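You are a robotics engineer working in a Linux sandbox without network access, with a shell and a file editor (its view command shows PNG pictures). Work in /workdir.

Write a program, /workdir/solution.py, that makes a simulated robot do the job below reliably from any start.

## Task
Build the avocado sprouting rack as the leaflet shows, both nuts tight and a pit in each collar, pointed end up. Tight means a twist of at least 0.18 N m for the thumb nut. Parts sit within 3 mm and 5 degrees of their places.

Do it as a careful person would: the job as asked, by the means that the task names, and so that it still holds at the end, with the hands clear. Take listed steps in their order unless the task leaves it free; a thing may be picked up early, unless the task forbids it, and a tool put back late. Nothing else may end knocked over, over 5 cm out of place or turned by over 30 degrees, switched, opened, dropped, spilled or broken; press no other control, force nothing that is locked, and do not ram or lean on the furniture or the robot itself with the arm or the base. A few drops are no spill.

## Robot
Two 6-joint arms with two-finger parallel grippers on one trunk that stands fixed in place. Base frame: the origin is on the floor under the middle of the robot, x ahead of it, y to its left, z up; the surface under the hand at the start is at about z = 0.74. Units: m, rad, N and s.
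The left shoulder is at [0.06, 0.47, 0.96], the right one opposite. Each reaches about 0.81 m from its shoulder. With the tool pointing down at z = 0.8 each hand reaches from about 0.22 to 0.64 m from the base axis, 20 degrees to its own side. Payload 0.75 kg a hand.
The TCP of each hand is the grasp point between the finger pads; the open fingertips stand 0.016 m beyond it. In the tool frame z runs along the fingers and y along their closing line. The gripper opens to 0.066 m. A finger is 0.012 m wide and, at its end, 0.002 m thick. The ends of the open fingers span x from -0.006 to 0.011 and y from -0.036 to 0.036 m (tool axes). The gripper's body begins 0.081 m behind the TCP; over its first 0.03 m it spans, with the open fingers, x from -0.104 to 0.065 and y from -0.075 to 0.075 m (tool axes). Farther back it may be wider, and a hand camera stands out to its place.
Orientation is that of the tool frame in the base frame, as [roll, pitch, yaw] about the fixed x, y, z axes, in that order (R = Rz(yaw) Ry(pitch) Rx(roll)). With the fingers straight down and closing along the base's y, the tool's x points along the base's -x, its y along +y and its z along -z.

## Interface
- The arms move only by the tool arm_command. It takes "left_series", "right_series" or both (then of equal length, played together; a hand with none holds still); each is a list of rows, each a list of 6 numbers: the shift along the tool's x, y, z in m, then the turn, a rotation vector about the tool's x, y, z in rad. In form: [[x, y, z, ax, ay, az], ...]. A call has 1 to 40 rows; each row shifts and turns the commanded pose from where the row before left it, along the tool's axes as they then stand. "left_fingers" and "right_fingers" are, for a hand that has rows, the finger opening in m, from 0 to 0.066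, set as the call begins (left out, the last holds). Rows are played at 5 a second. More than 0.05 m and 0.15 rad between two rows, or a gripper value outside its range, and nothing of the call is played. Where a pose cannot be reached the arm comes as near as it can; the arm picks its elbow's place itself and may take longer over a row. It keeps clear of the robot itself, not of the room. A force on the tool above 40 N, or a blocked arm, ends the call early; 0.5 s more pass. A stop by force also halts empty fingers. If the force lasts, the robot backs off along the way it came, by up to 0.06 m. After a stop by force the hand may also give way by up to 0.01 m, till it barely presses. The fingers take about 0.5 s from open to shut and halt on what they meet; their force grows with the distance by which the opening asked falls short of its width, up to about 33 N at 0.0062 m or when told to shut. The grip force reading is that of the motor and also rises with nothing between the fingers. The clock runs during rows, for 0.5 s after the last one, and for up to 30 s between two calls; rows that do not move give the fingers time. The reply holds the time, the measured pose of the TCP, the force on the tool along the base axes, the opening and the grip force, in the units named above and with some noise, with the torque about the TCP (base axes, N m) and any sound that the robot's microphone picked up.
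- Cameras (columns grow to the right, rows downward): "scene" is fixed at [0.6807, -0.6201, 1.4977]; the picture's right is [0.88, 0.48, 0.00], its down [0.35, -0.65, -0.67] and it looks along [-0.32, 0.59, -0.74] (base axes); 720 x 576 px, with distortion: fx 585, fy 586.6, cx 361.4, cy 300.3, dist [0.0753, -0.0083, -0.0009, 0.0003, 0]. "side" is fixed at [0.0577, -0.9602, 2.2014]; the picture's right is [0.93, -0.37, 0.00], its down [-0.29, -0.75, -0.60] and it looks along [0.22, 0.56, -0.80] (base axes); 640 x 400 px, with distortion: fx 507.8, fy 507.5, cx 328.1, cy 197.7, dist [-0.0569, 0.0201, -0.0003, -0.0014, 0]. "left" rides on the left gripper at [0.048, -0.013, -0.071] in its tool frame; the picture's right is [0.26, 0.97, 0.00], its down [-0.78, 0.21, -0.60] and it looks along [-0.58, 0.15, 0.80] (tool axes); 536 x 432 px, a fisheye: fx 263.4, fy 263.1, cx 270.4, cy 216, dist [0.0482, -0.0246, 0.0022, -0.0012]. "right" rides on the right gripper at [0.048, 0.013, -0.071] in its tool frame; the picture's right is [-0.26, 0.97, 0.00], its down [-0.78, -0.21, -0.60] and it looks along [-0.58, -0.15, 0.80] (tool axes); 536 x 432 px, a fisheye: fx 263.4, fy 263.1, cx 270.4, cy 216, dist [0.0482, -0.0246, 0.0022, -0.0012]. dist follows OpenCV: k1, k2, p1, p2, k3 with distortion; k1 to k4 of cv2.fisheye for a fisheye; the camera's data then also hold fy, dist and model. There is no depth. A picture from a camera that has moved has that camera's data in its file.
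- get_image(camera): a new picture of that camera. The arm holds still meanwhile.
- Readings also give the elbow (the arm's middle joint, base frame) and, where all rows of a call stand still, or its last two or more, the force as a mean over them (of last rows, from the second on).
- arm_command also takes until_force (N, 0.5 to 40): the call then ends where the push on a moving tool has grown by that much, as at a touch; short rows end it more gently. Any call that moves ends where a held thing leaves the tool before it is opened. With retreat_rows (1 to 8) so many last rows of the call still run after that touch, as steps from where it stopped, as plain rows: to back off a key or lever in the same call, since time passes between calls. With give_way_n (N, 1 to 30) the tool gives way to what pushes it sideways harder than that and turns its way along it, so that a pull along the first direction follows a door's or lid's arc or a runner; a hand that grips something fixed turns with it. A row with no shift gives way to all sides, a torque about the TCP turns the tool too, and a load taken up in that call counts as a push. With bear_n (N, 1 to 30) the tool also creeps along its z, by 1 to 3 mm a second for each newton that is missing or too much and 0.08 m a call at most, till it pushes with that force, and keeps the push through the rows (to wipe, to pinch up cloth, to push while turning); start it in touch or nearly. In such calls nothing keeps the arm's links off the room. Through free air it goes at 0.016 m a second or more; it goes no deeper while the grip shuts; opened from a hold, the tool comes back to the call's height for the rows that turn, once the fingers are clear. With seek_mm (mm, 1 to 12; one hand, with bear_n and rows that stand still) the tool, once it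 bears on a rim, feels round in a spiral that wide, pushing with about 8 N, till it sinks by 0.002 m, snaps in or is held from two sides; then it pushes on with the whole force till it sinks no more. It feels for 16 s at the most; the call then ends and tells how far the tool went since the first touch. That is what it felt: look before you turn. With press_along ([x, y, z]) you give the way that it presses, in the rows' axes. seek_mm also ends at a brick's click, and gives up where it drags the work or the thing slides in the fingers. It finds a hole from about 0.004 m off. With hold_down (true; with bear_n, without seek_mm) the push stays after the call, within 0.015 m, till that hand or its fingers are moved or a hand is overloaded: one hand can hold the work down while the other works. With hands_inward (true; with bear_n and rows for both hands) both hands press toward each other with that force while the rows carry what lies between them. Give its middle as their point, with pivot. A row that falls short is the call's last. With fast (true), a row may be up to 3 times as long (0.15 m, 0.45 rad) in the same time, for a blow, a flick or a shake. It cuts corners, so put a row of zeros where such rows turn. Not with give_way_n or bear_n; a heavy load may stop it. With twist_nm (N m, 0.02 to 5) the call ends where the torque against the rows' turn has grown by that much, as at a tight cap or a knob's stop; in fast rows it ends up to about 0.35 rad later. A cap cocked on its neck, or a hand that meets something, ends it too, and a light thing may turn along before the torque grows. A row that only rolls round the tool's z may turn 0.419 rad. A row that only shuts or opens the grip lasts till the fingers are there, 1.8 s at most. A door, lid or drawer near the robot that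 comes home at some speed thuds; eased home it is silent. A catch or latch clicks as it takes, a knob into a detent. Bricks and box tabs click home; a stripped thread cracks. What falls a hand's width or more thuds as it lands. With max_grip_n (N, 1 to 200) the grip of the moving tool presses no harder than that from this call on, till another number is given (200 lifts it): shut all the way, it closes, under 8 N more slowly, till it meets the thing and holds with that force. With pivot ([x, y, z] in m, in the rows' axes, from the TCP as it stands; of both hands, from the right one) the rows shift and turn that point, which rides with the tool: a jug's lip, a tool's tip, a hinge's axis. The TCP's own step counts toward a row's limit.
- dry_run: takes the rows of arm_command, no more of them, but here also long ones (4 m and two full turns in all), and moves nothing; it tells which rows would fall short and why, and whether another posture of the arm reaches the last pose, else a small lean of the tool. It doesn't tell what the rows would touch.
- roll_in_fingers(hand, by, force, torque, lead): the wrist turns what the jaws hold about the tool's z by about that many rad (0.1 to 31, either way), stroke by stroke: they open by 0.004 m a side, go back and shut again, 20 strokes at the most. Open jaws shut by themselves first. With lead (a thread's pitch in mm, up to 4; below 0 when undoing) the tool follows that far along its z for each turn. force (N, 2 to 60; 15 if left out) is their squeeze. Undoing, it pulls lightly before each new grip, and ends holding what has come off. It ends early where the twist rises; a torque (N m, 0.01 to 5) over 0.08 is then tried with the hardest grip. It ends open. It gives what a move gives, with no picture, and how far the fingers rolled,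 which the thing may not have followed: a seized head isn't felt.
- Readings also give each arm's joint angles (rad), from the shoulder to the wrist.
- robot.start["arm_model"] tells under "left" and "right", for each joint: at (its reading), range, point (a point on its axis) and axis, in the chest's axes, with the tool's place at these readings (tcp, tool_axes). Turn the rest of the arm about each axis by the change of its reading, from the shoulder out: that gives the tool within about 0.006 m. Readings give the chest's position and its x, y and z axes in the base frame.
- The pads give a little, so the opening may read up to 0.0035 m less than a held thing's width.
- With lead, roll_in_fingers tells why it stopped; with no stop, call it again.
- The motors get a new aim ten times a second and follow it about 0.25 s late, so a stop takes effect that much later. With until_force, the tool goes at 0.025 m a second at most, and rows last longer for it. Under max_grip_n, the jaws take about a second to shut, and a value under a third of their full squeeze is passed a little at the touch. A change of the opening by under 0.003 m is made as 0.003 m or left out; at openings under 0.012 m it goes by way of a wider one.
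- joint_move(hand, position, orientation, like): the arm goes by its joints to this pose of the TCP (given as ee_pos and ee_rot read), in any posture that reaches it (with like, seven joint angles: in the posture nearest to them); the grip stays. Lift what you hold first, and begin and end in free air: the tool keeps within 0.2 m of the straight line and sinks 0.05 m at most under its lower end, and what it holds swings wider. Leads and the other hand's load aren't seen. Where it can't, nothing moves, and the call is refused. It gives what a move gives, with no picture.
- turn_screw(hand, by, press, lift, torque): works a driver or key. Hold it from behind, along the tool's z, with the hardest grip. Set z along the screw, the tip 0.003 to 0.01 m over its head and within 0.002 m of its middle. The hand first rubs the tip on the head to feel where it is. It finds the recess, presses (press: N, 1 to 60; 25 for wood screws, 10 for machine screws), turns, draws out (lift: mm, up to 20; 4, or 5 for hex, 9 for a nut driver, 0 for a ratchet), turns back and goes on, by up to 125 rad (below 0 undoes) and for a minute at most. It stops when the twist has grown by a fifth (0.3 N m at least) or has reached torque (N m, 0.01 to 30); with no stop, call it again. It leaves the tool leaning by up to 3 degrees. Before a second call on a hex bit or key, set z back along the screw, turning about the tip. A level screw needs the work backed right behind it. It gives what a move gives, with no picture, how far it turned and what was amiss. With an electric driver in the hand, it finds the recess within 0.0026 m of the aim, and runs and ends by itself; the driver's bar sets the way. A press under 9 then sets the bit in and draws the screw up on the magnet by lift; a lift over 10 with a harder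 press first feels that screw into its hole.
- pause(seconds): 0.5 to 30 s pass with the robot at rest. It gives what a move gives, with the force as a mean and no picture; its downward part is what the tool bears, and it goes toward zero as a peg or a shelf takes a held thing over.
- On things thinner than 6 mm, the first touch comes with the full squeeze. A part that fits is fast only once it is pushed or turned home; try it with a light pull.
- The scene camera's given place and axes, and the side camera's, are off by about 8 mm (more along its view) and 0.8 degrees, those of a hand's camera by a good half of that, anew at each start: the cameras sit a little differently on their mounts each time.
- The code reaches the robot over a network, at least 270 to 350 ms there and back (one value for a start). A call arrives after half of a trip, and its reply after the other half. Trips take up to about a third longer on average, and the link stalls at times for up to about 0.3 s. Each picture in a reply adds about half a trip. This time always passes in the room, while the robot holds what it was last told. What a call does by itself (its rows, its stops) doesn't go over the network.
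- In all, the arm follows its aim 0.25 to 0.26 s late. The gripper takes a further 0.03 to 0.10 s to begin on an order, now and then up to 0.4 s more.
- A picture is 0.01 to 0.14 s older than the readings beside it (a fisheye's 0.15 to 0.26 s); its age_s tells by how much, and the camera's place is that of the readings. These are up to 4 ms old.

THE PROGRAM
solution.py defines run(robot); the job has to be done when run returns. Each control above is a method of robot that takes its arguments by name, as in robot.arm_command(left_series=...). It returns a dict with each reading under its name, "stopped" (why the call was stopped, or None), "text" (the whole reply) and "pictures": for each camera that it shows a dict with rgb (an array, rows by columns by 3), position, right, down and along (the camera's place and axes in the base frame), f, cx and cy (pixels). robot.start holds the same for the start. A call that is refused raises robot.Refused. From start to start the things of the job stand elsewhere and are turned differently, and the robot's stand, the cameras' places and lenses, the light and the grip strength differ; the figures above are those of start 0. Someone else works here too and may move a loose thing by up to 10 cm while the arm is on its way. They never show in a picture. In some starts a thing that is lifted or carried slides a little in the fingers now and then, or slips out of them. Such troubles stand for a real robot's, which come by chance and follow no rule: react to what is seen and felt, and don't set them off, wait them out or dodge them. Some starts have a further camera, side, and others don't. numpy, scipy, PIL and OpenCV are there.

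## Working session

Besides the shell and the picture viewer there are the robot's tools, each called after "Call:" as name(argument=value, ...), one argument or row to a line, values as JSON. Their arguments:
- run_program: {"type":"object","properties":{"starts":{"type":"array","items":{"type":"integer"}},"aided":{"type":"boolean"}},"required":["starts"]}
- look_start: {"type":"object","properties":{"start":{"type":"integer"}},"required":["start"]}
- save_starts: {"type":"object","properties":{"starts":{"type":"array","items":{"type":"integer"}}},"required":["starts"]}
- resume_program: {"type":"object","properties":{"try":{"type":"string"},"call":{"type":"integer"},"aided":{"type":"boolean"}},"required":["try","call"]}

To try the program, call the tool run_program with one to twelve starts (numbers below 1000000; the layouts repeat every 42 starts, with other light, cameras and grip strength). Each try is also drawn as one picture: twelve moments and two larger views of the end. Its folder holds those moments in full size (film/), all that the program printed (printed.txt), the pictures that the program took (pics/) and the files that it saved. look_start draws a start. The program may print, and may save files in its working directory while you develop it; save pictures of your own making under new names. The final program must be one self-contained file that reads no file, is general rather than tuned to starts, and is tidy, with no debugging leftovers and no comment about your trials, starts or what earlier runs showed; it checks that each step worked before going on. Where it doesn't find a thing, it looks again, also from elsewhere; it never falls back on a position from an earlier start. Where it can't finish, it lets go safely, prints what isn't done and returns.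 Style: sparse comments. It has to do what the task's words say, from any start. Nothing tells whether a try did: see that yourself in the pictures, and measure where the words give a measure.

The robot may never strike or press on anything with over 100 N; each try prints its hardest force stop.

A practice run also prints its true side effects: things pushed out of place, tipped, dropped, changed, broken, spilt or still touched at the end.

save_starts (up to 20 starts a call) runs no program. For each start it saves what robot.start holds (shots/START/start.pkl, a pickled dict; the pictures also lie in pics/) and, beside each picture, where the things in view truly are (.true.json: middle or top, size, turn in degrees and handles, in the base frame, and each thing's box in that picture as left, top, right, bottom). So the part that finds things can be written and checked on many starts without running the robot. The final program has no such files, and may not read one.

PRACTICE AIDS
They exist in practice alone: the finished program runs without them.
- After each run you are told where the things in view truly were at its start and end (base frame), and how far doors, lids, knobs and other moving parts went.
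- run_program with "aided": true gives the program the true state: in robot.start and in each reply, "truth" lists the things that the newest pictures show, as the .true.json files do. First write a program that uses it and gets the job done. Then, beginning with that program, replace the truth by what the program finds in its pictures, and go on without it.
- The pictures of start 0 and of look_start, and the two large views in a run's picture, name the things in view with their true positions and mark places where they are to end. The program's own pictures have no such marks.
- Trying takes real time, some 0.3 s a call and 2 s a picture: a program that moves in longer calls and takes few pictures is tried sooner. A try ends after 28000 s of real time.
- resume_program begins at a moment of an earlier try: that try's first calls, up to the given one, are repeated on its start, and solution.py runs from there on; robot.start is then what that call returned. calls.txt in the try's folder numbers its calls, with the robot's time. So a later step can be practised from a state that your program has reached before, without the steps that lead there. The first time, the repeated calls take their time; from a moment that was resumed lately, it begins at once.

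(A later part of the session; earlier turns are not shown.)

```bash
cd /workdir; cat src/k_job.py
```

```text
# ---------------------------------------------------------------- the job

# Tool poses (x, y towards the own side, z, heading, tilt) from which each hand surveys the table.
SURVEY = [(0.33, 0.17, 1.0, 0, 0), (0.33, 0.36, 0.98, 0, 0), (0.4, 0.42, 0.97, 50, 15), (0.52, 0.36, 0.98, -40, 10),
          (0.52, 0.25, 0.97, 10, 30), (0.4, 0.22, 0.96, 90, 0), (0.42, 0.1, 0.96, 120, 5), (0.45, 0.02, 0.95, 50, 35),
          (0.36, 0.0, 0.95, 10, 20), (0.34, 0.08, 0.95, -45, 0), (0.3, 0.2, 0.95, -90, 0), (0.3, 0.3, 0.95, -20, 25),
          (0.3, 0.28, 1.05, 40, -20), (0.45, 0.33, 0.95, 150, 0), (0.4, 0.15, 0.94, 70, 40), (0.34, 0.33, 1.0, 30, 0)]
TIGHT = 0.28
STEPS, TROUBLES = 150, 25


def lookouts(hand, swing=0):
    return [within_reach(hand, tool_pose([x, -SIDE[hand] * y, z], SIDE[hand] * (heading + swing) * DEG, tilt * DEG))
            for x, y, z, heading, tilt in SURVEY]


def ring(pose, radius, z=0.0):
    a = np.arange(8) * np.pi / 4
    return pose @ np.c_[radius * np.cos(a), radius * np.sin(a), np.full(8, z)]


class Job:
    def __init__(self, robot):
        self.rig, self.scene = Rig(robot), Scene()
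        self.arms, self.planner, self.seats = self.rig.arms, Planner(self.scene), leaflet(self.scene.base)
        self.focus, self.stop, self.troubles = np.array([0.45, 0, TABLE]), None, 0

    def other(self, arm):
        return self.arms[OTHER[arm.hand]]

    def is_loose(self, thing):
        return thing in self.scene.things and thing not in self.scene.rack and all(arm.held is not thing for arm in self.arms.values())

    def travel(self, arm, goal):
        try:
            arm.follow(self.planner.route(arm, goal, self.other(arm).limbs)[1], fingers=None if arm.held else OPEN)
        except NoWay:
            self.planner.tried.append(goal)
            raise

    def park(self, arm):
        home = tool_pose([0.3, -0.38 * SIDE[arm.hand], 1.02], 0)
        if not arm.held and norm(home.minus(arm.pose)) > 0.03:
            self.travel(arm, home)

    # ------------------------------------------------------------ looking

    def look(self, arm):
        return View(self.rig.picture(arm.hand), arm)

    def tour(self, arm, poses):
        views = []
        self.park(self.other(arm))
        for pose in poses:
            higher = (within_reach(arm.hand, pose.shifted(UP * z)) for z in (0, 0.03))
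            if pose := next((p for p in higher if self.planner.has_room(p, self.other(arm).limbs)), None):
                with contextlib.suppress(NoWay):
                    self.travel(arm, pose)
                    views.append(self.look(arm))
        return views

    def survey(self):
        """Calibrates the arms and finds all parts, looking from other angles while some are missing."""
        views = []
        for arm in self.arms.values():
            arm.move(tool_pose([*arm.pose.p[:2], max(1.02, arm.pose.p[2])], 0))
        for swing in (0, -25, 25):
            latest = [view for hand, arm in self.arms.items() for view in self.tour(arm, lookouts(hand, swing + 5 * self.troubles))]
            views += latest
            landmarks = Calibration(views, {hand: arm.errors for hand, arm in self.arms.items()}).points
            for hand, arm in self.arms.items():
                own = [view for view in views if view.hand == hand]
                arm.white = table_colour(own)
                for view in own:
                    view.white = arm.white
            self.scene.discover(latest, FAIR if swing else SURE)
            if not self.scene.lost:
                break
        if self.scene.base in self.scene.lost:
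            raise Failed("the base is missing")
        self.scene.map(views, landmarks)

    def look_again(self):
        """Checks the parts round the place of a trouble, and searches ever farther for those that are gone."""
        def remoteness(option):
            offset = (option[1] @ option[0].errors.mount).inv @ self.focus
            return norm(offset) + 0.4 * norm(unit(offset) - unit(np.array([0, -0.3, 1])))

        scene, views, swing = self.scene, [], (self.troubles % 3 - 1) * 20
        options = sorted(((arm, pose) for arm in self.arms.values() if not arm.held for pose in lookouts(arm.hand, swing)), key=remoteness)
        for batch, least in ((options[:5], SURE), (options[5:12], SURE), (options[12:], FAIR)):
            for arm in self.arms.values():
                poses = [pose for owner, pose in batch if owner is arm]
                views += self.tour(arm, poses) if poses else []
            scene.review(scene.of("base"), views)
            scene.discover(views, least, ["base"])
            if scene.of("base"):
                tops = [t for t in scene.things if t.kind in PARTS and (self.is_loose(t) or t.seat and not scene.bears(t))]
                scene.review([t for t in tops if norm((t.middle - self.focus)[:2]) < 0.15], views)
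                scene.discover(views, least)
            if not scene.lost:
                break

    def measure(self, arm, stop, watcher=None):
        """Finds how the held part sits in the fingers and where its seat is; False where the part is not made out."""
        if not arm.holding:
            raise Slipped(f"the {name(arm.held.kind)} has left the fingers")
        views = [self.look(a) for a in (arm, watcher) if a]
        thing, tool = arm.held, arm.errors.tool(views[0].q)
        thing.pose = tool @ arm.hold.inv
        slides = ((1.5, 0.1 if thing.shape is PIT else 2), (4, 5), (9, 12))
        roots = [spread([shift, 0.6, shift], np.minimum(angle, [0.8, 90, 0.8]), tool.R, thing.pose.p - tool @ PAD) for shift, angle in slides]
        found = self.scene.locate(thing, roots, views, stop.supports)
        arm.hold = thing.pose.inv @ tool
        for support in stop.supports:
            if support.gone or self.scene.astray:
                raise Missing(support)
        return found

    def watch(self, arm, seat, goal):
        """Brings the free hand to where it sees the part go in, if there is such a place."""
        thing, watcher, depth, place = arm.held, self.other(arm), seat.fit.depth * MM, seat.pose
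        others = [Thing("hand", gripper(66), goal(z)) for z in (depth + 0.005, 0, 0.04, 0.08)] + arm.limbs
        eyes = [goal(depth) @ arm.errors.mount.p]
        if thing.shape is RAIL:
            place, eyes = place @ Pose([-np.sign(arm.hold.p[0] + SIDE[arm.hand] * MM) * SOCKETS[1] * MM, 0, 0]), []
        points = np.vstack([ring(place, min(thing.shape.box[1, 1], 0.02), depth + z) for z in (2 * MM, 0.02)])
        with contextlib.suppress(NoWay):
            watcher.follow(self.planner.viewpoint(watcher, points, [thing, *seat.supports], others, eyes, 15 if thing.shape is PIT else 30))
            return watcher

    def inspect(self, seat):
        """Looks at a pit along both diagonals of the rack, where no other pit is behind it."""
        pit, views, self.focus = seat.thing, [], seat.pose.p
        for arm in sorted(self.arms.values(), key=lambda arm: norm(arm.pose.p - self.focus))[::-1]:
            self.park(self.other(arm))
            across = seat.pose @ [1, SIDE[arm.hand], 0]
            arm.follow(self.planner.viewpoint(arm, ring(seat.pose, 0.015, 0.025), [pit], self.other(arm).limbs, [across], 15))
            views.append(self.look(arm))
        self.scene.review([other for other in self.scene.of("pit") if other.seat and other is not pit], views)
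        found = self.scene.locate(pit, let_go(pit, True), views, seat.supports)
        report('  inspected', pit, seat)  # dev
        if not (found and pit.support > 0.52 and seat.holds(pit)):
            seat.clear()
            raise Missing(pit)

    # ------------------------------------------------------------ taking and setting down

    def reach(self, arm, thing, hold):
        """Brings the open fingers down round a part."""
        self.focus, tool = thing.pose.p, thing.pose @ hold
        above = thing.hull[:, 2].max() + 0.022 - (tool @ TIP)[2]
        self.park(self.other(arm))
        self.travel(arm, within_reach(arm.hand, tool.shifted(UP * above)))
        roots = [standing(thing, scale) for scale in ((1,) if thing.seat else (1, 3))]
        if not self.scene.locate(thing, roots, [self.look(arm)]) and (thing.gone or not thing.seat):
            raise Missing(thing)
        tool = thing.pose @ hold
        close = within_reach(arm.hand, tool.shifted(UP * (above - 0.015)))
        arm.move(close, 0.01, fingers=opening(span(thing.shape, hold)))
        arm.settle(close, 2 * MM, tries=3)
        arm.move(tool.shifted(UP * 2 * MM), 0.008)
        arm.settle(tool.shifted(UP * MM), 0.9 * MM, tries=5)

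    def grip(self, arm, thing, hold, force):
        arm.fingers(0, 6, max_grip_n=force)
        say('    shut', arm.width, arm.reading('grip_force'))  # dev
        if abs(arm.width - span(thing.shape, hold)) > 5 * MM:
            raise Missing(thing)

    def pick(self, arm, thing, hold):
        self.reach(arm, thing, hold)
        self.grip(arm, thing, hold, GRIPS[thing.shape].force)
        off = (arm.pose.inv @ (thing.pose @ hold @ PAD))[1]
        arm.held, arm.hold, self.stop = thing, thing.pose.inv @ arm.pose @ Pose([0, off, 0]), None
        self.lift(arm)

    def lift(self, arm):
        """Draws the held part straight up till it is free."""
        heights = np.arange(0.025, 0.11, 0.01)
        free = (z for z in heights if self.scene.clearance(arm.held.hull + UP * z, without=[arm.held]) > 4 * MM)
        arm.rise(next(free, heights[0]), 0.005)

    def deliver(self, arm, stops):
        """Sets the held part down at the best of the stops, and looks how it has come to stand."""
        thing, planned = arm.held, arm.hold
        _, stop, turned = self.planner.delivery(arm.hand, thing, planned, stops)
        if stop is None:
            raise Failed(f"the {name(thing.kind)} cannot be set down as it is held")
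        say(f'  deliver {thing.kind} by {arm.hand} to', (stop.pose.p / MM).round(), f'cost {_:.1f}', 'seat' if stop.supports else f'spot lean {stop.pose.lean / DEG:.0f}')  # dev

        def goal(height):
            return (stop.pose @ turned @ arm.hold).shifted(UP * height)

        self.focus, self.stop = stop.pose.p, stop
        stop.tries += 1
        self.park(self.other(arm))
        self.travel(arm, within_reach(arm.hand, goal(max(stop.fit.depth * MM + 0.012, 0.036 * bool(stop.supports)))))
        watcher = self.watch(arm, stop, goal) if stop.supports else None
        if not self.measure(arm, stop, watcher) and stop.supports:
            raise Missing(thing)
        if norm(arm.hold.minus(planned) * ([1] * 3 + [0.08] * 3)) > 0.011:
            say('   slid', arm.hold.minus(planned))  # dev
            return
        if thing.shape is PIT and stop.supports:
            self.bed(arm, stop, goal, watcher)
            self.release(arm)
            stop.take(thing)
            return
        self.insert(arm, stop, goal, watcher)
        self.release(arm)
        thing.pose = (stop.pose @ turned).shifted((thing.pose.p - stop.pose.p) * [1, 1, 0] * (not stop.supports))
        found = self.scene.locate(thing, let_go(thing, stop.supports), [self.look(a) for a in (arm, watcher) if a], stop.supports)
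        report('  placed', thing, stop)  # dev
        if not found:
            raise Missing(thing)

    def align(self, arm, seat, goal, height, watcher, feet):
        """Holds a part just over its seat, and looks at both."""
        arm.move(goal(height), 0.005)
        arm.settle(goal(height), 2 * seat.fit.aim * MM, arm.hold.inv @ feet, 3)
        self.measure(arm, seat, watcher)

    def bed(self, arm, seat, goal, watcher):
        """Lowers a pit into its collar and wriggles it down; one that rides high would roll askew when let go."""
        foot = np.zeros((1, 3))
        self.align(arm, seat, goal, 7 * MM, watcher, foot)
        arm.settle(goal(3 * MM), seat.fit.aim * MM, arm.hold.inv @ foot)
        arm.move(goal(0), 0.003, free=False)
        for force in (3, 4):
            arm.press(force, 0.14 * np.sin(np.r_[0, 0, np.linspace(0, 4 * np.pi, 21), 0]))
            if (arm.held.pose.p - seat.pose.p)[2] < 0.9 * MM:
                break

    def insert(self, arm, stop, goal, watcher):
        """Lowers the held part; where it catches, lifts it a little, looks, and aims anew."""
        thing, depth, aim = arm.held, stop.fit.depth * MM, stop.fit.aim * MM
        feet, level = np.array([[x * MM, 0, 0] for x in (SOCKETS if thing.shape is RAIL else [0])]), depth
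        for attempt in range(6):
            if stop.supports:
                self.align(arm, stop, goal, level + 5 * MM, watcher, feet)
            astray = rot_z(2.4 * (attempt + 4 * self.troubles))[:, 0] * aim * (attempt > 1)
            arm.settle(goal(level + 3 * MM).shifted(astray), aim, arm.hold.inv @ feet)
            self.sink(arm, goal(0).shifted(astray), level)
            if not stop.supports:
                return
            self.measure(arm, stop, watcher)
            gap = (stop.pose.inv @ (thing.pose @ feet))[:, 2].max()
            say('    gap', ((thing.pose @ feet - stop.pose @ feet) / MM).round(1).ravel())  # dev
            if gap < (2.3 + 0.15 * attempt) * MM:
                return
            level = depth if gap > depth - 4 * MM else gap
        raise Failed(f"the {name(thing.kind)} does not go in")

    def sink(self, arm, bottom, level):
        """Goes down by steps, till the part meets something."""
        calm = arm.reading("contact_force")[2]
        steps = sorted({h for h in (level - 5 * MM, level - 11 * MM, level - 17 * MM, min(level - 5 * MM, 6 * MM)) if h > 3 * MM})
        for height in steps[::-1] + [-2.5 * MM, -4.5 * MM]:
            arm.move(bottom.shifted(UP * height), 0.003, free=False)
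            left, push = arm.pose @ PAD - bottom @ PAD, arm.reading("contact_force")[2] - calm
            say(f'    sunk to {height / MM:.0f}:', (left / MM).round(1), round(push, 1), arm.reading('contact_force'))  # dev
            if push > 5 or left[2] < 0.3 * MM:
                break
        arm.relax()

    def release(self, arm):
        thing, arm.held = arm.held, None
        arm.fingers(opening(arm.width))
        self.leave(arm, thing)

    def leave(self, arm, thing):
        arm.rise(thing.hull[:, 2].max() + 0.01 - (arm.pose @ TIP)[2], 0.008)
        arm.rise(0.012, fingers=OPEN)

    def tighten(self, seat):
        """Runs a nut down with a light grip, then wrings it with a hard one till the twist has stopped the hand twice."""
        nut = seat.thing
        hand, hold, headings = self.planner.stroke(nut)
        say(f'tighten by {hand} tilt {180 - hold.lean / DEG:.0f} arc {len(headings) * 5 - 5}')  # dev
        arm, first, arc = self.arms[hand], headings[0], headings[0] - headings[-1]
        pace, lead = 0.3 if hold.lean > 3.1 else 0.15, PITCH / (2 * np.pi) + 0.6 * MM / arc
        snug, stops, slips, unseen = False, 0, 0, 0

        def tools(start, end, step, lead=0.0):
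            angles = np.linspace(start, end, 2 + int(abs(end - start) / step))[1:]
            return [upright(nut.pose.p - UP * lead * angle, first - angle) @ hold for angle in angles]

        def wring(twist):
            """Turns bit by bit while the nut runs free, since slipping fingers walk off it; whether it holds."""
            calm = arm.reading("torque")[2]
            for start, end in itertools.pairwise(np.arange(0, arc, 0.35)):
                arm.trace(tools(start, end, 0.05, lead), free=False, twist_nm=twist)
                say('      wrung', round(arm.reading('torque')[2] - calm, 2), ((arm.pose @ PAD - nut.pose @ hold @ PAD) / MM).round(1), arm.reading('contact_force'))  # dev
                if arm.reading("torque")[2] - calm > 0.13 or norm((arm.pose @ PAD - nut.pose @ hold @ PAD)[:2]) > 3 * MM:
                    return True
            return False

        self.reach(arm, nut, upright((0, 0, 0), first - seat.pose.yaw) @ hold)
        for _ in range(int(9 * 2 * np.pi / arc) + 16):
            ahead = (THREAD - 0.3 * MM - seat.run) / PITCH * 2 * np.pi
            hard = snug or ahead < 0.5
            self.grip(arm, nut, hold, 200 if hard else GRIPS[NUT].force)
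            try:
                if hard:
                    snug = wring(max(TIGHT - 0.015 * slips, 0.21))
                    stops, slips = (stops, slips + 1) if snug else (0, 0)
                else:
                    arm.trace(tools(0, min(arc, ahead), pace, lead), free=False, fast=True, twist_nm=0.13)
            except Twisted:
                snug, stops = True, stops + hard
            except Slipped:
                snug = True
            say('    stroke', hard, stops, slips, arm.reading('torque'), arm.reading('contact_force'), ((arm.pose.inv @ (nut.pose @ hold @ PAD) - PAD) / MM).round(1))  # dev
            arm.fingers(NUT_OPENING)
            arm.rest()
            turned, tight = wrap(first - arc / 2 - (arm.pose @ hold.inv).yaw) + arc / 2, stops >= 2 or slips >= 10
            views = [self.look(arm)] if tight else []
            arm.trace(tools(turned, 0, pace), fast=True)
            seat.run, unseen = seat.run + PITCH * turned / (2 * np.pi), unseen + turned
            nut.pose = Pose([*nut.pose.p[:2], seat.pose.p[2]], nut.pose.R)
            if snug or unseen > 3:
                if not self.scene.locate(nut, [spread([1, 1, 1.5 if tight else 0.2], 0.3)], [self.look(arm)] + views):
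                    raise Missing(nut)
                say('    height', ((seat.pose.inv @ nut.pose.p) / MM).round(1), round(seat.run / MM, 1))  # dev
                seat.take(nut)
                unseen = 0
            seat.finished = tight and seat.run > THREAD - 2 * MM
            if tight:
                break
            arm.settle(upright(nut.pose.p, first) @ hold, 1.5 * MM, PAD[None], 3)
        self.leave(arm, nut)
        if not seat.finished:
            raise Failed("the nut does not get tight")

    def straighten(self, seat):
        """Sets a pit anew if it leans."""
        self.inspect(seat)
        seat.finished = seat.lean(seat.thing) < np.interp(seat.tries, [2, 7], [3.3, 4.6])
        if not seat.finished:
            seat.clear()
            self.fetch(seat)

    # ------------------------------------------------------------ the whole job

    def fetch(self, seat):
        thing, hand, hold, stops = self.planner.plan(list(filter(self.is_loose, self.scene.of(seat.kind))), seat)
        self.pick(self.arms[hand], thing, hold)
        self.deliver(self.arms[hand], stops)

    def first_open(self):
        """The first seat whose step is not done, after noting the parts that have come to sit in theirs."""
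        for seat in self.seats:
            for thing in self.scene.of(seat.kind):
                if not seat.thing and self.is_loose(thing) and seat.holds(thing):
                    seat.take(thing)
            if not seat.done:
                return seat

    def set_down(self, arm, due=None):
        """Gets rid of what a hand still holds: into its seat if that is due, but after two tries onto the table."""
        seat = next(seat for seat in self.seats if seat.kind == arm.held.kind and not seat.thing)
        self.deliver(arm, self.planner.onward(arm, seat, seat is due and seat.tries % 3 != 2))

    def advance(self):
        """Takes the job one leg further; False where it is done."""
        checkpoint(self)  # dev
        if self.scene.bare is None:
            self.survey()
            return True
        if self.scene.base in self.scene.lost:
            raise Missing(self.scene.base)
        seat, holder = self.first_open(), next((arm for arm in self.arms.values() if arm.held), None)
        if holder:
            self.set_down(holder, seat)
        elif seat and not seat.thing:
            self.fetch(seat)
        elif seat:
            (self.tighten if seat.kind == "nut" else self.straighten)(seat)
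        return bool(holder or seat)

    def free(self, arm):
        """Gets a hand out of touch after a trouble, and notes what it has lost."""
        thing, scene = arm.held, self.scene
        arm.rest()
        if thing:
            arm.fingers(0, 5)
            if not arm.holding:
                floor = self.focus[2] if norm((thing.pose.p - self.focus)[:2]) < 0.015 else scene.table
                arm.held, thing.pose = None, thing.pose.shifted(UP * (floor - thing.hull[:, 2].min()))
                self.focus = thing.pose.p
                scene.lose(thing)
            elif self.stop in self.seats and self.stop.holds(thing, 0.7):
                self.release(arm)
            else:
                self.lift(arm)
        points, room = arm.bulk()
        if arm.held or scene.clearance(arm.pose @ points, room) < 0.012:
            if not arm.held:
                arm.fingers(arm.width + 0.012 * (0.004 < arm.width and arm.reading("grip_force") > 5))
            arm.rise(max(scene.table + 0.2 - arm.pose.p[2], 0.02), 0.01)

    def recover(self, trouble):
        scene = self.scene
        self.planner.tried += [arm.pose for arm in self.arms.values()]
        for arm in self.arms.values():
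            self.free(arm)
        if scene.bare is not None:
            if isinstance(trouble, Missing) and self.is_loose(trouble.thing):
                scene.lose(trouble.thing)
            if not self.seats[2].thing and self.stop in self.seats:
                scene.lose(scene.base)
            self.look_again()

    def build(self):
        trouble = None
        for _ in range(STEPS):
            try:
                if trouble:
                    self.recover(trouble)
                    trouble = None
                if not self.advance():
                    return
            except Failed as failure:
                trouble, self.troubles = failure, self.troubles + 1
                print(f"Trouble: {trouble}.")
                say('TROUBLE', trouble)  # dev
                if self.troubles == TROUBLES:
                    return

    def wind_up(self):
        """Lets go of everything, draws the hands back, and tells what is not done."""
        for arm in self.arms.values():
            with contextlib.suppress(Failed):
                self.free(arm)
            for _ in range(3):
                with contextlib.suppress(Failed):
                    if arm.held:
                        self.set_down(arm)
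        for arm in [*self.arms.values()] * 2:
            with contextlib.suppress(Failed):
                self.park(arm)
        faults = {"nut": "tight", "pit": "upright"}
        left = [f"a {name(seat.kind)} is not {faults[seat.kind] if seat.thing else 'in its place'}" for seat in self.seats if not seat.done]
        print(f"Not done: {'; '.join(left)}." if left else "The rack is built.")


def run(robot):
    job = Job(robot)
    try:
        job.build()
    finally:
        job.wind_up()
```

```bash
cd /workdir; cat src/j_plan.py; cat src/g_fit.py
```

```text
# ---------------------------------------------------------------- planning

REACH = 0.595
PAD = np.array([3.2, 0, 10.7]) * MM
NEVER = 1e3
NUT_OPENING = 0.042

Grip = collections.namedtuple("Grip", "height force ways")
GRIPS = {POST: Grip(42, 200, 4), RAIL: Grip(9.5, 200, 1), NUT: Grip(15, 15, 24), VASE: Grip(96, 15, 24),
         COLLAR: Grip(17, 15, 24), PIT: Grip(22, 200, 24)}


def holds(shape, more=False):
    """Tool poses in a part's frame, one of each kind that its symmetry tells apart; more serve in tight places or after a fall."""
    height, tilts = GRIPS[shape].height * MM, (0, 10, 20, 25, 30, 35, 40, 45, 50)
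    if shape is RAIL:
        places = itertools.product((-146, -66, 0, 66, 146), (-90, 90), np.arange(0, 51, 2.5) if more else tilts)
        return [tool_pose([x * MM, 0, height], heading * DEG, tilt * DEG) @ Pose(-PAD) for x, heading, tilt in places]
    ways = [tool_pose(UP * height, 0, tilt * DEG) @ Pose(-PAD) for tilt in tilts]
    if more:
        middle, back, skews = (BALL, 5.5 * MM, (0, -25, 25)) if shape is PIT else (UP * shape.inside[:, 2].mean(), 0, (0,))
        for skew, sign, tilt in itertools.product(skews, (1, -1), (15, 30, 40, 45, 50, 70, 90, 110, 130, 135, 140, 165)):
            ways.append(Pose(middle, turn([skew * DEG, 0, 0])) @ tool_pose(0 * UP, 0, sign * tilt * DEG) @ Pose(-PAD - UP * back))
    return ways


def span(shape, hold):
    """A part's width between the pads."""
    across = np.arange(-33, 33.1, 0.5) * MM
    distance = shape.distance(hold @ (PAD + across[:, None] * [0, 1, 0]), holes=shape is RAIL)
    return np.ptp(across[distance < max(distance.min(), 0) + 0.3 * MM])


def opening(width):
    return min(round(width / MM) + 16, 66) * MM


def strain(hand, pose):
    """The cost of an arm's posture: stretched, near a joint's end, or with a straight wrist."""
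    q = inverse(hand, pose)
    reach = norm(pose.p - pose.R[:, 2] * HAND - shoulder(hand))
    if q is None or reach > REACH:
        return NEVER
    room = min(*(q - Q_LOW), *(Q_HIGH - q))
    return NEVER if room < 0 else (max(reach - 0.56, 0) / 0.025) ** 2 + (max(0.4 - room, 0) / 0.23) ** 2 + 0.04 * q[5] ** 2


def forearm(hand, q):
    return Thing("arm", LIMB, Pose(chain(hand, q)[1][2], rot_z(q[0]) @ rot_y(q[1] + q[2])))


def within_reach(hand, pose):
    """The pose, drawn towards the shoulder as far as the arm's length asks."""
    wrist = pose.p - pose.R[:, 2] * HAND - shoulder(hand)
    beyond = norm(wrist[:2]) - np.sqrt(max((REACH + 2 * MM) ** 2 - wrist[2] ** 2, 0))
    return pose.shifted(-unit(wrist * [1, 1, 0]) * max(beyond, 0))


class Planner:
    def __init__(self, scene):
        self.scene, self.tried = scene, []

    def effort(self, hand, pose):
        """The cost of a pose: its strain, and its likeness to poses that ended in trouble."""
        likenesses = (np.exp(-(norm(pose.p - t.p) / 0.06) ** 2 - (3 - (pose.R * t.R).sum()) / 0.1) for t in self.tried)
        return strain(hand, pose) + sum(likenesses)

    def has_room(self, pose, others):
        """Whether an open hand stays well clear of everything at a pose."""
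        return self.scene.clearance(pose @ gripper(66).points, gripper(66).room, also=others) > 0.018

    def best_turn(self, hand, thing, pose, hold, lift):
        """The cheapest of the turns about its axis with which a hold reaches a part at a pose, and its cost."""
        turns = [upright((0, 0, 0), a) for a in np.linspace(0, 2 * np.pi, GRIPS[thing.shape].ways, endpoint=False)]
        tools = [pose @ turned @ hold for turned in turns]
        costs = [max(self.effort(hand, tool), strain(hand, tool.shifted(UP * lift))) + ((np.pi - tool.lean) / 0.6) ** 2
                 + (tool.R[2, 1] / 0.15) ** 2 if tool.lean > 2.1 else NEVER for tool in tools]
        best = (NEVER, None)
        for i in np.argsort(costs):
            if costs[i] >= min(best[0], 20):
                break
            bulk = gripper(round(opening(span(thing.shape, hold)) / MM))
            gap = self.scene.clearance(tools[i] @ bulk.points, bulk.room, [thing])
            if gap > 1.2 * MM:
                best = min(best, (costs[i] + 3 * (max(0.012 - gap, 0) / 0.008) ** 2, turns[i]), key=lambda b: b[0])
        return best

    def delivery(self, hand, thing, hold, stops):
        """The cost of the best stop for a part that is held so, the stop, and the part's turn there."""
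        best = (NEVER, None, None)
        for onward, stop in sorted(stops, key=lambda s: s[0]):
            if onward < best[0]:
                cost, turned = self.best_turn(hand, thing, stop.pose, hold, stop.fit.depth * MM + 0.012)
                lopsided = (norm(hold @ PAD * [1, 1, 0]) / 0.08) ** 2 * bool(stop.supports)
                best = min(best, (cost + lopsided + onward, stop, turned), key=lambda b: b[0])
        return best

    def ways(self, thing, stops, more):
        """Each hand and hold with the cost of the way on, the cheapest first."""
        ways = [(self.delivery(hand, thing, hold, stops)[0], hand, hold) for hand in SIDE for hold in holds(thing.shape, more)]
        return sorted(ways, key=lambda way: way[0])

    def pick(self, thing, pose, ways):
        """The cost of the best way from a pose on, its hand, and the hand's pose in the part's frame."""
        best = (NEVER, None, None)
        for onward, hand, hold in ways:
            if onward < best[0]:
                cost, turned = self.best_turn(hand, thing, pose, hold, 0.025)
                best = min(best, (cost + onward, hand, turned and turned @ hold), key=lambda b: b[0])
        return best

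    def stops(self, thing, seat, more):
        """The seat, and places to stand a part or to lay it down on the way, each with the cost of the way on."""
        stops = [(0, seat)]
        stages = [([seat.pose.R], 4, more and thing.shape is RAIL)] + [(on_side(30), 2, True)] * (more and thing.shape is not RAIL)
        for turns, count, odd in stages:
            ways = self.ways(thing, stops, odd)
            spots = [spot for R in turns for spot in self.scene.spots(thing, R, count)]
            stops += [stop for stop in ((4 + self.pick(thing, spot.pose, ways)[0], spot) for spot in spots) if stop[0] < NEVER]
        return stops

    def plan(self, things, seat):
        """Which of some parts to take to a seat, the hand and its hold, and the stops on the way."""
        things = sorted(things, key=lambda thing: norm(thing.pose.p - seat.pose.p))
        in_the_way = [thing for thing in things if thing.shape.distance(seat.pose.inv @ thing.hull, holes=False).min() < 2 * MM]
        for more, thing in itertools.product((False, True), in_the_way or things):
            if more or thing.pose.lean < 0.35:
                stops = self.stops(thing, seat, more)
                cost, hand, hold = self.pick(thing, thing.pose, self.ways(thing, stops, more))
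                if hand:
                    say(f'pick {thing.kind} by {hand} cost {cost:.1f} tilt {180 - hold.lean / DEG:.0f} heading {(thing.pose @ hold).yaw / DEG % 360 - 180:.0f} lean {thing.pose.lean / DEG:.0f}')  # dev
                    return thing, hand, hold, stops
        raise Failed(f"no hand can bring a {name(seat.kind)} to its place" if things else f"a {name(seat.kind)} is missing")

    def onward(self, arm, seat, direct):
        """Stops that a hand can get to with what it holds; at worst places to put it down as it hangs."""
        for more in (False, True):
            stops = self.stops(arm.held, seat, more)[not direct:]
            if self.delivery(arm.hand, arm.held, arm.hold, stops)[1]:
                return stops
        spots = [spot for a in range(0, 360, 45) for spot in self.scene.spots(arm.held, rot_z(a * DEG) @ arm.held.pose.R, 3)]
        drop = max(arm.held.hull[:, 2].min() - (arm.pose @ arm.body.shape.points)[:, 2].min() + 4 * MM, 0)
        return [(0, Spot(spot.pose.shifted(UP * drop))) for spot in spots]

    def stroke(self, nut):
        """The hand that can turn a nut farthest at a time, its hold, and the headings of one clockwise stroke."""
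        best, bulk = (0, None), gripper(round(NUT_OPENING / MM))
        for hand, hold in itertools.product(SIDE, holds(NUT)):
            def free(heading):
                tool = upright(nut.pose.p, heading) @ hold
                return strain(hand, tool) < 2.5 and self.scene.clearance(tool @ bulk.points, bulk.room, [nut]) > 2 * MM

            ahead, steps = np.arctan2(*(nut.pose.p - shoulder(hand))[1::-1]), np.arange(0, 135, 5) * DEG
            headings = [*itertools.takewhile(free, ahead + steps)][::-1] + [*itertools.takewhile(free, ahead - steps)][1:]
            best = max(best, (len(headings) * hold.lean ** 3, hand, hold, headings), key=lambda b: b[0])
        if best[1] is None or len(best[3]) < 6:
            raise Failed("no hand can turn the nut")
        return best[1:]

    def route(self, arm, goal, others):
        """Joint angles that lead out, up, across and in to a pose, and by how much they fall short of the room wanted."""
        points, room = arm.bulk()

        def gap(q):
            at = np.vstack([arm.errors.tool(q) @ points, forearm(arm.hand, q).pose @ LIMB.points[::5]])
            return self.scene.clearance(at, np.r_[room, np.zeros(len(at) - len(room))], [arm.held], others)

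        @functools.cache
        def leg(pose, level, way):
            aside = (0 * UP, -0.08 * pose.R[:, 2], 0.12 * unit((shoulder(arm.hand) - pose.p) * [1, 1, 0]))[way]
            out = pose.shifted(aside)
            rise = max(self.scene.table + level - (out @ points)[:, 2].min(), 0)
            poses = [pose.shifted(aside * share) for share in np.linspace(0, 1, 5 * bool(way), endpoint=False)]
            poses += [out.shifted(UP * z) for z in np.linspace(0, rise, 1 + int(rise / 0.02 + 0.9))]
            path = [arm.errors.joints(within_reach(arm.hand, p), None) for p in poses]
            if any(q is None for q in path) or abs(np.diff(path, axis=0)).max(initial=0) > 1:
                return NEVER, path
            gaps = np.array([gap(q) for q in path])
            wanted = np.minimum(0.016, gaps[0] + 3 * MM * np.arange(len(path))) - 2 * MM
            return (wanted - gaps).max() + (NEVER if gaps.min() < min(gaps[0] - MM, MM) else 0), path

        start, best = arm.pose, (0.012, None)
        near = norm(goal.p - start.p) < 0.03 and norm(goal.minus(start)[3:]) < 0.2
        ways = [(0, 0)] if arm.held else sorted(itertools.product(range(3), repeat=2), key=sum)
        for (out, into), level in itertools.product(ways, (0, 0.135, 0.16, 0.19, 0.22, 0.26, 0.1, 0.07)[0 if near else 1:]):
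            (short, first), (shorter, last) = leg(start, level, out), leg(goal, level, into)
            if max(short, shorter) < best[0]:
                first = [arm.q] + first[1:]
                across = np.linspace(first[-1], last[-1], 2 + int(abs(first[-1] - last[-1]) @ [12, 9, 7, 4, 4, 4]))[1:-1]
                short = max(short, shorter, *((0.004 if near else 0.014) - gap(q) for q in across))
                best = min(best, (short, [*first[1:], *across, *last[::-1]]), key=lambda b: b[0])
                if short < best[0] + 1e-9: told = (level, out, into)  # dev
                if short < MM:
                    break
        if best[1] is None:
            raise NoWay(f"the {arm.hand} hand finds no free way")
        say(f'    route {arm.hand} level {told[0]} slack {-best[0] / MM:.0f} rows {len(best[1])} ways {told[1:]}')  # dev
        return best

    def viewpoint(self, arm, points, subjects=(), others=(), eyes=(), slope=30):
        """The way to where a hand camera sees points from close by, and across the lines from other eyes."""
        mount, centre, options = arm.errors.mount, points.mean(0), []
        for dip, droop in itertools.product((15, 30, 45, 60), (-15, 0, 15)):
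            level = tool_pose((0, 0, 0), 0, (54 - dip + droop) * DEG).R
            aim = np.arctan2(*(level @ mount.R[:, 2])[1::-1])
            for bearing, distance in itertools.product(np.arange(0, 360, 20) * DEG, (0.15, 0.18, 0.22, 0.28)):
                sight, R = rot_z(bearing) @ rot_y(dip * DEG)[:, 0], rot_z(bearing - aim) @ level
                pose = Pose(centre - distance * sight - R @ mount.p, R)
                alike = sum((sight @ unit(centre - eye)) ** 2 for eye in eyes)
                cost = self.effort(arm.hand, pose) + distance / 0.05 + ((dip - slope) / 20) ** 2 + abs(droop) / 40 + 4 * alike
                options.append((cost, pose))
        best = (NEVER, None)
        blocks = [thing for thing in self.scene.things if thing not in subjects] + list(others[:1])
        for cost, pose in sorted(options, key=lambda o: o[0]):
            if cost >= best[0]:
                break
            if self.has_room(pose, others):
                cost += 10 * np.any([thing.hides(points, pose @ mount.p) for thing in blocks], 0).mean()
                if cost < best[0]:
                    with contextlib.suppress(NoWay):
                        short, path = self.route(arm, pose, others)
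                        best = min(best, (cost + max(short - MM, 0) / MM, path), key=lambda b: b[0])
        if best[1] is None:
            raise NoWay(f"the {arm.hand} hand finds no place to look from")
        return best[1]


# ---------------------------------------------------------------- fitting shapes to pictures

DICE = np.random.default_rng(0).normal(size=(1500, 6)) * np.linspace(0, 1.3, 1500)[:, None]


def spread(shift, angle, frame=np.eye(3), lever=np.zeros(3)):
    """Square root of a pose's covariance, from spreads in mm and degrees along a frame's axes and about a pivot."""
    root = np.kron(np.eye(2), frame) * np.r_[np.ones(3) * shift * MM, np.ones(3) * angle * DEG]
    root[:3] += np.cross(root[3:], lever, axis=0)
    return root


class Thing:
    """A shape at a pose, with the number of edge points that its last fit saw, the share it met, and its colour's."""

    DETAIL = 130

    def __init__(self, kind, shape, pose):
        self.kind, self.shape, self.pose = kind, shape, pose
        self.support = self.seen = self.tint = 0.0
        self.seat = None

    @property
    def middle(self):
        return self.pose @ self.shape.box.mean(0)

    @property
    def hull(self):
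        return self.pose @ self.shape.hull

    @property
    def merit(self):
        return self.support + 0.3 * min(self.tint, 0.6)

    @property
    def present(self):
        return self.seen >= 25 and self.support > 0.35 and self.merit > 0.5

    @property
    def gone(self):
        return self.seen >= 80 and self.merit < 0.42

    def distance(self, points):
        return self.shape.distance(self.pose.inv @ points)

    def hides(self, points, eye):
        return self.shape.hides(self.pose.inv @ points, self.pose.inv @ eye)

    def outline(self, view, others=(), most=260):
        """Points and tangents, in its own frame, of the edges that a view should show."""
        shape, eye = self.shape, self.pose.inv @ view.pose.p
        at = shape.outline(eye)
        at = at[view.shows(view.project(self.pose @ shape.points[at]))]
        rays = eye - shape.points[at]
        pixels = view.focal[0] * shape.lengths[at] * norm(np.cross(shape.tangents[at], rays)) / norm(rays) ** 2
        at = at[np.diff(np.cumsum(pixels) // max(2.5, pixels.sum() / most), prepend=0) > 0]
        for thing in [self, view.blocked] + [t for t in others if t is not self]:
            at = at[~thing.hides(self.pose @ shape.points[at], view.pose.p)]
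        return shape.points[at], shape.tangents[at]

    def edges(self, view, outline, reach):
        return Edges(view, self.pose @ outline[0], outline[1] @ self.pose.R.T, reach)

    def outlines(self, views, others):
        found = [(view, self.outline(view, others)) for view in views]
        return [(view, outline) for view, outline in found if len(outline[0]) >= 6]


class Sketch(Thing):
    """The edges that one view should show of several things, to be fitted as a whole about a pivot."""

    DETAIL = 300

    def __init__(self, things, pivot, view, others):
        super().__init__("sketch", None, Pose(pivot))
        lines = [(thing.pose, *thing.outline(view, others)) for thing in things]
        self.points = np.vstack([pose @ points - pivot for pose, points, _ in lines])
        self.tangents = np.vstack([tangents @ pose.R.T for pose, _, tangents in lines])

    def outline(self, view, others=()):
        return self.points, self.tangents


def search(thing, views, root, others=()):
    """Moves a thing to where its edges best meet those in the pictures, trying poses all over the given spread."""
    start = thing.pose
    for scale in (1, 0.5, 0.22, 0.1):
        trials = scale * DICE @ root.T
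        score = -0.5 * (np.linalg.solve(root, (trials + thing.pose.minus(start)).T) ** 2).sum(0)
        for view, outline in thing.outlines(views, others):
            outline = [o[::1 + len(o) // thing.DETAIL] for o in outline]
            shifts = thing.edges(view, outline, 1).by_pose(thing.pose.p) @ trials.T
            size = np.percentile(abs(shifts[:, -100:]), 70)
            reach = int(min(3 * size + 3, 60))
            contrast = thing.edges(view, outline, reach).contrast
            merit = cv2.GaussianBlur(contrast ** 2 / (contrast ** 2 + 0.12 ** 2), (0, 1), max(0.6, size / 7))
            merit = np.pad(merit - merit.mean(1, keepdims=True), ((0, 0), (1, 1)))
            at = np.clip(shifts + reach + 2.5, 0, 2 * reach + 4).astype(int)
            score += 0.7 * np.take_along_axis(merit, at, 1).sum(0)
        thing.pose = thing.pose.plus(trials[score.argmax()])


def refine(roots, views, others=()):
    """Fits things, each within its spread, to the edges; all views but the first may give way a little."""
    bodies = list(roots) + list(views)
    before = [b.pose for b in bodies]
    loose = [*roots.values(), spread(0.01, 0.01), *[spread(1.5, 0.25)] * (len(views) - 1)]
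    prior = block_diag(*[np.linalg.inv(root @ root.T) for root in loose])
    for reach in (6, 4, 3, 3, 3):
        if reach != 4:
            outlines = {thing: thing.outlines(views, others) for thing in roots}
        normal, gradient = prior.copy(), prior @ np.concatenate([b.pose.minus(p) for b, p in zip(bodies, before)])
        for i, thing in enumerate(roots):
            thing.support = thing.seen = 0
            for view, outline in outlines[thing]:
                edges = thing.edges(view, outline, reach)
                offset, strength = edges.nearest()
                J = np.hstack([edges.by_pose(thing.pose.p), -edges.by_pose(view.pose.p)])
                weight = 0.3 * strength / (0.4 ** 2 + (1.5 * offset / reach) ** 2) / (1 + (offset / reach) ** 2 * 4)
                at = np.r_[6 * i + np.arange(6), 6 * bodies.index(view) + np.arange(6)]
                normal[np.ix_(at, at)] += J.T * weight @ J
                gradient[at] -= J.T @ (weight * offset)
                thing.support += (strength * np.exp(-offset ** 2)).sum()
                thing.seen += len(offset)
            thing.support /= max(thing.seen, 1)
        for body, step in zip(bodies, np.linalg.solve(normal, -gradient).reshape(-1, 6)):
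            body.pose = body.pose.plus(step)
```

```bash
cd /workdir; cat src/f_shapes.py src/f_shapez.py; cat dev/rv.py; cat dev/g15.py; cat dev/t_drop.py
```

```text
# ---------------------------------------------------------------- shapes

class Sweep:
    """A solid or a hole whose section, round, square or a board's, grows by a margin that changes with height."""

    def __init__(self, section, profile, x=0.0, hole=False):
        self.section, self.x, self.hole = section, x * MM, hole
        self.margin, self.z = np.array(profile, float).T * MM
        self.board = None if isinstance(section, str) else np.array(section, float) * MM

    def ring(self):
        if self.board is not None:
            half = np.vstack([self.board[::-1], self.board * [-1, 1]])
            points = np.vstack([half, -half])
            a = unit(np.roll(points, -1, 0) - points)[:, ::-1] * [1, -1]
            b = np.roll(a, 1, 0)
            return points, (a + b) / (1 + (a * b).sum(1))[:, None]
        if self.section == "square":
            return np.zeros((4, 2)), np.array([[1.0, 1], [-1, 1], [-1, -1], [1, -1]])
        a = np.linspace(0, 2 * np.pi, 48, endpoint=False)
        return np.zeros((48, 2)), np.c_[np.cos(a), np.sin(a)] * 1.001

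    def edges(self):
        """Both ends of each edge and the normals of the faces that meet in it."""
        points, outward = self.ring()
        flat = points + outward * self.margin[:, None, None] + [self.x, 0]
        corners = np.dstack([flat, np.broadcast_to(self.z[:, None], flat.shape[:2])])
        onward = np.roll(corners, -1, 1)
        faces = unit(np.cross(onward[:-1] - corners[1:], onward[1:] - corners[:-1])) * (-1 if self.hole else 1)
        cap = np.broadcast_to(UP, faces[:1].shape)
        capped = np.concatenate([-cap, faces, cap])
        rings = np.stack([corners, onward, capped[:-1], capped[1:]], 2)
        seams = np.stack([corners[:-1], corners[1:], faces, np.roll(faces, 1, 1)], 2)
        return np.concatenate([rings, seams]).reshape(-1, 4, 3)

    def distance(self, points):
        x, y, z = abs(points[..., 0] - self.x), abs(points[..., 1]), points[..., 2]
        if self.board is not None:
            side = np.maximum(y - np.interp(x, *self.board.T), x - self.board[-1, 0])
        else:
            side = np.maximum(x, y) if self.section == "square" else np.hypot(x, y)
        side = side - np.interp(z, self.z, self.margin)
        ends = np.maximum(self.z[0] - z, z - self.z[-1])
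        if self.hole:
            return np.maximum(side, ends - MM)
        return np.hypot(np.maximum(side, 0), np.maximum(ends, 0)) + np.minimum(np.maximum(side, ends), 0)


class Shape:
    """A part, standing on z = 0, with points along all its edges."""

    def __init__(self, *sweeps, spacing=2 * MM):
        self.sweeps = sweeps
        edges = np.concatenate([s.edges() for s in sweeps])
        length = norm(edges[:, 1] - edges[:, 0])
        count = np.ceil(length / spacing).astype(int)
        a, b, *normals = np.repeat(edges, count, 0).transpose(1, 0, 2)
        share = np.concatenate([(np.arange(n) + 0.5) / n for n in count])
        self.points, self.tangents, self.normals = a + share[:, None] * (b - a), unit(b - a), np.array(normals)
        self.lengths = np.repeat(length / count, count)
        self.sharp = (self.normals[0] * self.normals[1]).sum(1) < np.cos(35 * DEG)
        self.box = np.array([self.points.min(0), self.points.max(0)])
        self.height = self.box[1, 2]
        self.hull = self.points[np.unique(self.points // (6 * MM), axis=0, return_index=True)[1]]
        inside = np.random.default_rng(0).uniform(*self.box, (3000, 3))
        self.inside = inside[self.distance(inside) < -MM][:100]

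    def distance(self, points, holes=True):
        d = np.min([s.distance(points) for s in self.sweeps if not s.hole], 0)
        return np.max([d] + [-s.distance(points) for s in self.sweeps if s.hole and holes], 0)

    def outline(self, eye):
        """Indices of the points on creases that face the eye and on the silhouette."""
        front = np.einsum("kni,ni->kn", self.normals, eye - self.points) > 0
        return np.flatnonzero((front[0] != front[1]) | (self.sharp & front[0]))

    def hides(self, points, eye):
        rays, enter, leave = crossing(self.box, points, eye)
        hidden = enter < leave
        steps = enter[hidden, None] + (leave - enter)[hidden, None] * np.linspace(0, 1, 20) ** 1.5
        hidden[hidden] = (self.distance(points[hidden, None] + steps[..., None] * rays[hidden, None]) < -0.25 * MM).any(1)
        return hidden


def crossing(box, points, eye):
    """The rays from points to the eye, and where they enter and leave a box."""
    rays = unit(eye - points)
    bounds = (box[:, None] - points) / (rays + 1e-12)
    return rays, np.maximum(bounds.min(0).max(1), 1.2 * MM), np.minimum(bounds.max(0).min(1), norm(eye - points))


class Gripper:
    """A gripper's bulk at an opening in mm: boxes, and points on them with the room that each needs."""

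    BODY = np.array([[[-22, -77, -97], [30, 77, -73]], [[30, -32, -100], [66, 32, -69]], [[-104, -28, -138], [-60, 28, -94]],
                     [[-60, -25, -133], [20, 25, -97]], [[-45, -45, -245], [45, 45, -132]]]) * MM

    def __init__(self, opening):
        corners = finger_corners(opening * MM)
        rings = np.linspace(corners[:, :-1], corners[:, 1:], 4, axis=2)
        slices = np.concatenate([rings[:, :, :-1], rings[:, :, 1:]], 3).reshape(-1, 8, 3)
        self.boxes = np.concatenate([self.BODY, np.stack([slices.min(1), slices.max(1)], 1)])
        self.box = np.array([self.boxes.min((0, 1)), self.boxes.max((0, 1))])
        points = [np.linspace(rings, np.roll(rings, 1, 3), 3, endpoint=False).reshape(-1, 3)]
        for low, high in self.BODY:
            inside = np.stack(np.meshgrid(*(np.linspace(a, b, 2 + int((b - a) / 0.016)) for a, b in zip(low, high))), -1)
            points.append(inside[((inside == low) | (inside == high)).any(-1)])
        self.points = np.concatenate(points)
        self.room = np.interp(self.points[:, 2], [-0.07, -0.02, 0.01], [7 * MM, 1.5 * MM, 0])

    def distance(self, points):
        beyond = np.maximum(self.boxes[:, 0] - points[:, None], points[:, None] - self.boxes[:, 1])
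        return norm(np.maximum(beyond, 0)).min(1)

    def hides(self, points, eye):
        return np.any([np.less(*crossing(box + [[-1.5 * MM], [1.5 * MM]], points, eye)[1:]) for box in self.boxes], 0)


gripper = functools.cache(Gripper)


SLOTS = np.array([-99, -33, 33, 99])
SOCKETS = np.array([-152, 152])

# In mm, as the cameras see them: chamfers are left out.
BASE = Shape(Sweep([(164, 39), (168.2, 37.9), (171.3, 34.8), (172.4, 30.6)], [(0, 0), (0, 20.7)]),
             *(Sweep("round", [(23.5, 16), (23.5, 20.7)], x, hole=True) for x in SLOTS),
             *(Sweep("square", [(7.5, 5.5), (7.5, 20.7)], x, hole=True) for x in SOCKETS))
RAIL = Shape(Sweep([(118, 29.9), (140, 14.9), (166, 14.9), (170, 10.8)], [(0, 0.5), (0, 10.6)]),
             *(Sweep("round", [(23, 0.5), (23, 10.6)], x, hole=True) for x in SLOTS),
             *(Sweep("round", [(3.3, 0.5), (3.3, 10.6)], x, hole=True) for x in SOCKETS))
POST = Shape(Sweep("square", [(6.8, 0.3), (6.8, 15), (9.8, 15), (9.8, 74.3)]), Sweep("round", [(2.5, 74.3), (2.5, 96)]))
LIMB = Shape(Sweep("round", [(40, 0), (40, 320)]), spacing=40 * MM)
TRUNK = Shape(Sweep("round", [(125, 800), (125, 1400)]), Sweep([(150, 600), (151, 599)], [(0, 700), (0, 830)]), spacing=0.1)
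COLUMN = Shape(Sweep("round", [(110, -160), (110, 60)]), spacing=0.1)
HOLDER = Shape(Sweep([(60, 20), (60.1, 19.9)], [(0, -4), (0, 15)]))
NUT = Shape(Sweep("round", [(8.3, 0), (8.3, 7.2), (12.2, 7.2), (12.2, 19.7)]), Sweep("round", [(3.1, 0), (3.1, 19.7)], hole=True))
VASE = Shape(Sweep("round", [(21.9, 0), (21.9, 109.7)]), Sweep("round", [(19.8, 5), (19.8, 109.7)], hole=True))
COLLAR = Shape(Sweep("round", [(17.4, 0), (17.4, 8.2), (27.5, 8.2), (27.5, 19.6)]),
               Sweep("round", [(12.7, 0), (12.7, 10), (21.2, 19.6)], hole=True))
PIT = Shape(Sweep("round", [(7, 0), (12.4, 2.5), (15.5, 7), (17.1, 12), (17.5, 18), (16.6, 25), (13.6, 32), (9.2, 38.5),
                            (4.8, 42.5), (1, 44.5)]))
BALL = UP * 17.5 * MM  # the middle of a pit's round end


"""views of a run, rebuilt from its pics and a checkpoint"""
from offl import *
import glob,os,json,sol
def cks(run): return sorted(int(os.path.basename(f)[:-4]) for f in glob.glob(f'/workdir/runs/{run}/ck/*.pkl'))
def job(run,n): return undump(f'/workdir/runs/{run}/ck/{n}.pkl')
def views(run,J,lo,hi):
    V=[]
    for f in sorted(glob.glob(f'/workdir/runs/{run}/pics/*.png'),key=lambda f:int(os.path.basename(f).split('_')[0])):
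        n,h=os.path.basename(f)[:-4].split('_')
        if h in SIDE and lo<int(n)<=hi:
            p=json.load(open(f[:-4]+'.json'));p['rgb']=cv2.imread(f)[...,::-1];a=J.arms[h]
            q=inverse(h,camera_reading(p)@a.errors.nominal_mount.inv)
            v=View(p,a);v.q=q;v.pose=a.errors.camera(q);v.width=OPEN;v.mask(a.errors.mount);v.n=int(n)
            v.blocked=Thing('hand',gripper(66),tool_pose([.3,.38*SIDE[h],1.02],0));V.append(v)
    return V
def sheet(V,things,others=(),size=300,cols=5,radius=None):
    T=[overlay(v,things,others,size,radius=radius)[...,::-1] for v in V];T+=[0*T[0]]*(-len(T)%cols)
    return np.vstack([np.hstack(T[i:i+cols]) for i in range(0,len(T),cols)])
from rv import *
run='033_start60';J=job(run,134);V=views(run,J,0,68);S=J.scene;print(len(V))
others=[t for t in S.things if t.kind!='post']
maps=functools.cache(lambda z: likeness('post',grid(*BENCH,z),V,slack=2))
for p in itertools.islice(candidates('post',stances(POST,False)[0],TABLE+.004,maps),10):
    g=Thing('post',POST,p);print((p.p/MM).round(),overlaps(g,others),[((f.pose.p/MM).round().tolist(),round(f.pose.yaw/DEG),round(float(f.support),2),round(float(f.tint),2)) for f in verify(g,.5,V,others)])
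t=Thing('post',POST,upright([.399,-.24,.75],4*DEG));c=nearest(V,t.middle,10)
cv2.imwrite('/workdir/tmp/a.png',sheet(c,[t],others))
class Lab(Job):
    rng=np.random.default_rng(sum(map(ord,os.getcwd()))*7+1);rows=None;last=None
    P={'vase':.12,'rail':.45,'post':.3,'nut':.3,'pit':.25}
    def lift(s,arm):
        if s.stop is None and Lab.last is not arm.held:
            Lab.rows=None
            if s.rng.random()<s.P.get(arm.held.kind,.25): Lab.rows=int(s.rng.choice([s.rng.integers(3,7),s.rng.integers(8,32)],p=[.35,.65]));Lab.last=arm.held
        Job.lift(s,arm)
    def measure(s,*a):
        Lab.rows=None;return Job.measure(s,*a)
_plain=Arm.send
def _dropping(s,orders,*a,**k):
    if s.held and Lab.rows is not None:
        if Lab.rows<len(orders):
            n,Lab.rows=Lab.rows,None
            _plain(s,orders[:max(n,1)],*a,**k);say('DROP',s.held.kind,(s.held.pose.p/MM).round());s.fingers(s.width+.012);s.fingers(0,5)
            raise Slipped('dropped on purpose: left the tool')
        Lab.rows-=len(orders)
    return _plain(s,orders,*a,**k)
Arm.send=_dropping
def run(robot):
    DEV.out=open('out.txt','w');DEV.t0=time.time();DEV.robot=Recorder(robot);job=Lab(DEV.robot)
    try: job.build()
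    except Exception: say(traceback.format_exc());print(traceback.format_exc()[-100:])
    try: Lab.rows=None;job.wind_up();verdict(job)
    except Exception: say(traceback.format_exc());print(traceback.format_exc()[-100:])
    say('END',job.rig.last['t'],round(time.time()-DEV.t0),round(time.process_time()))
```

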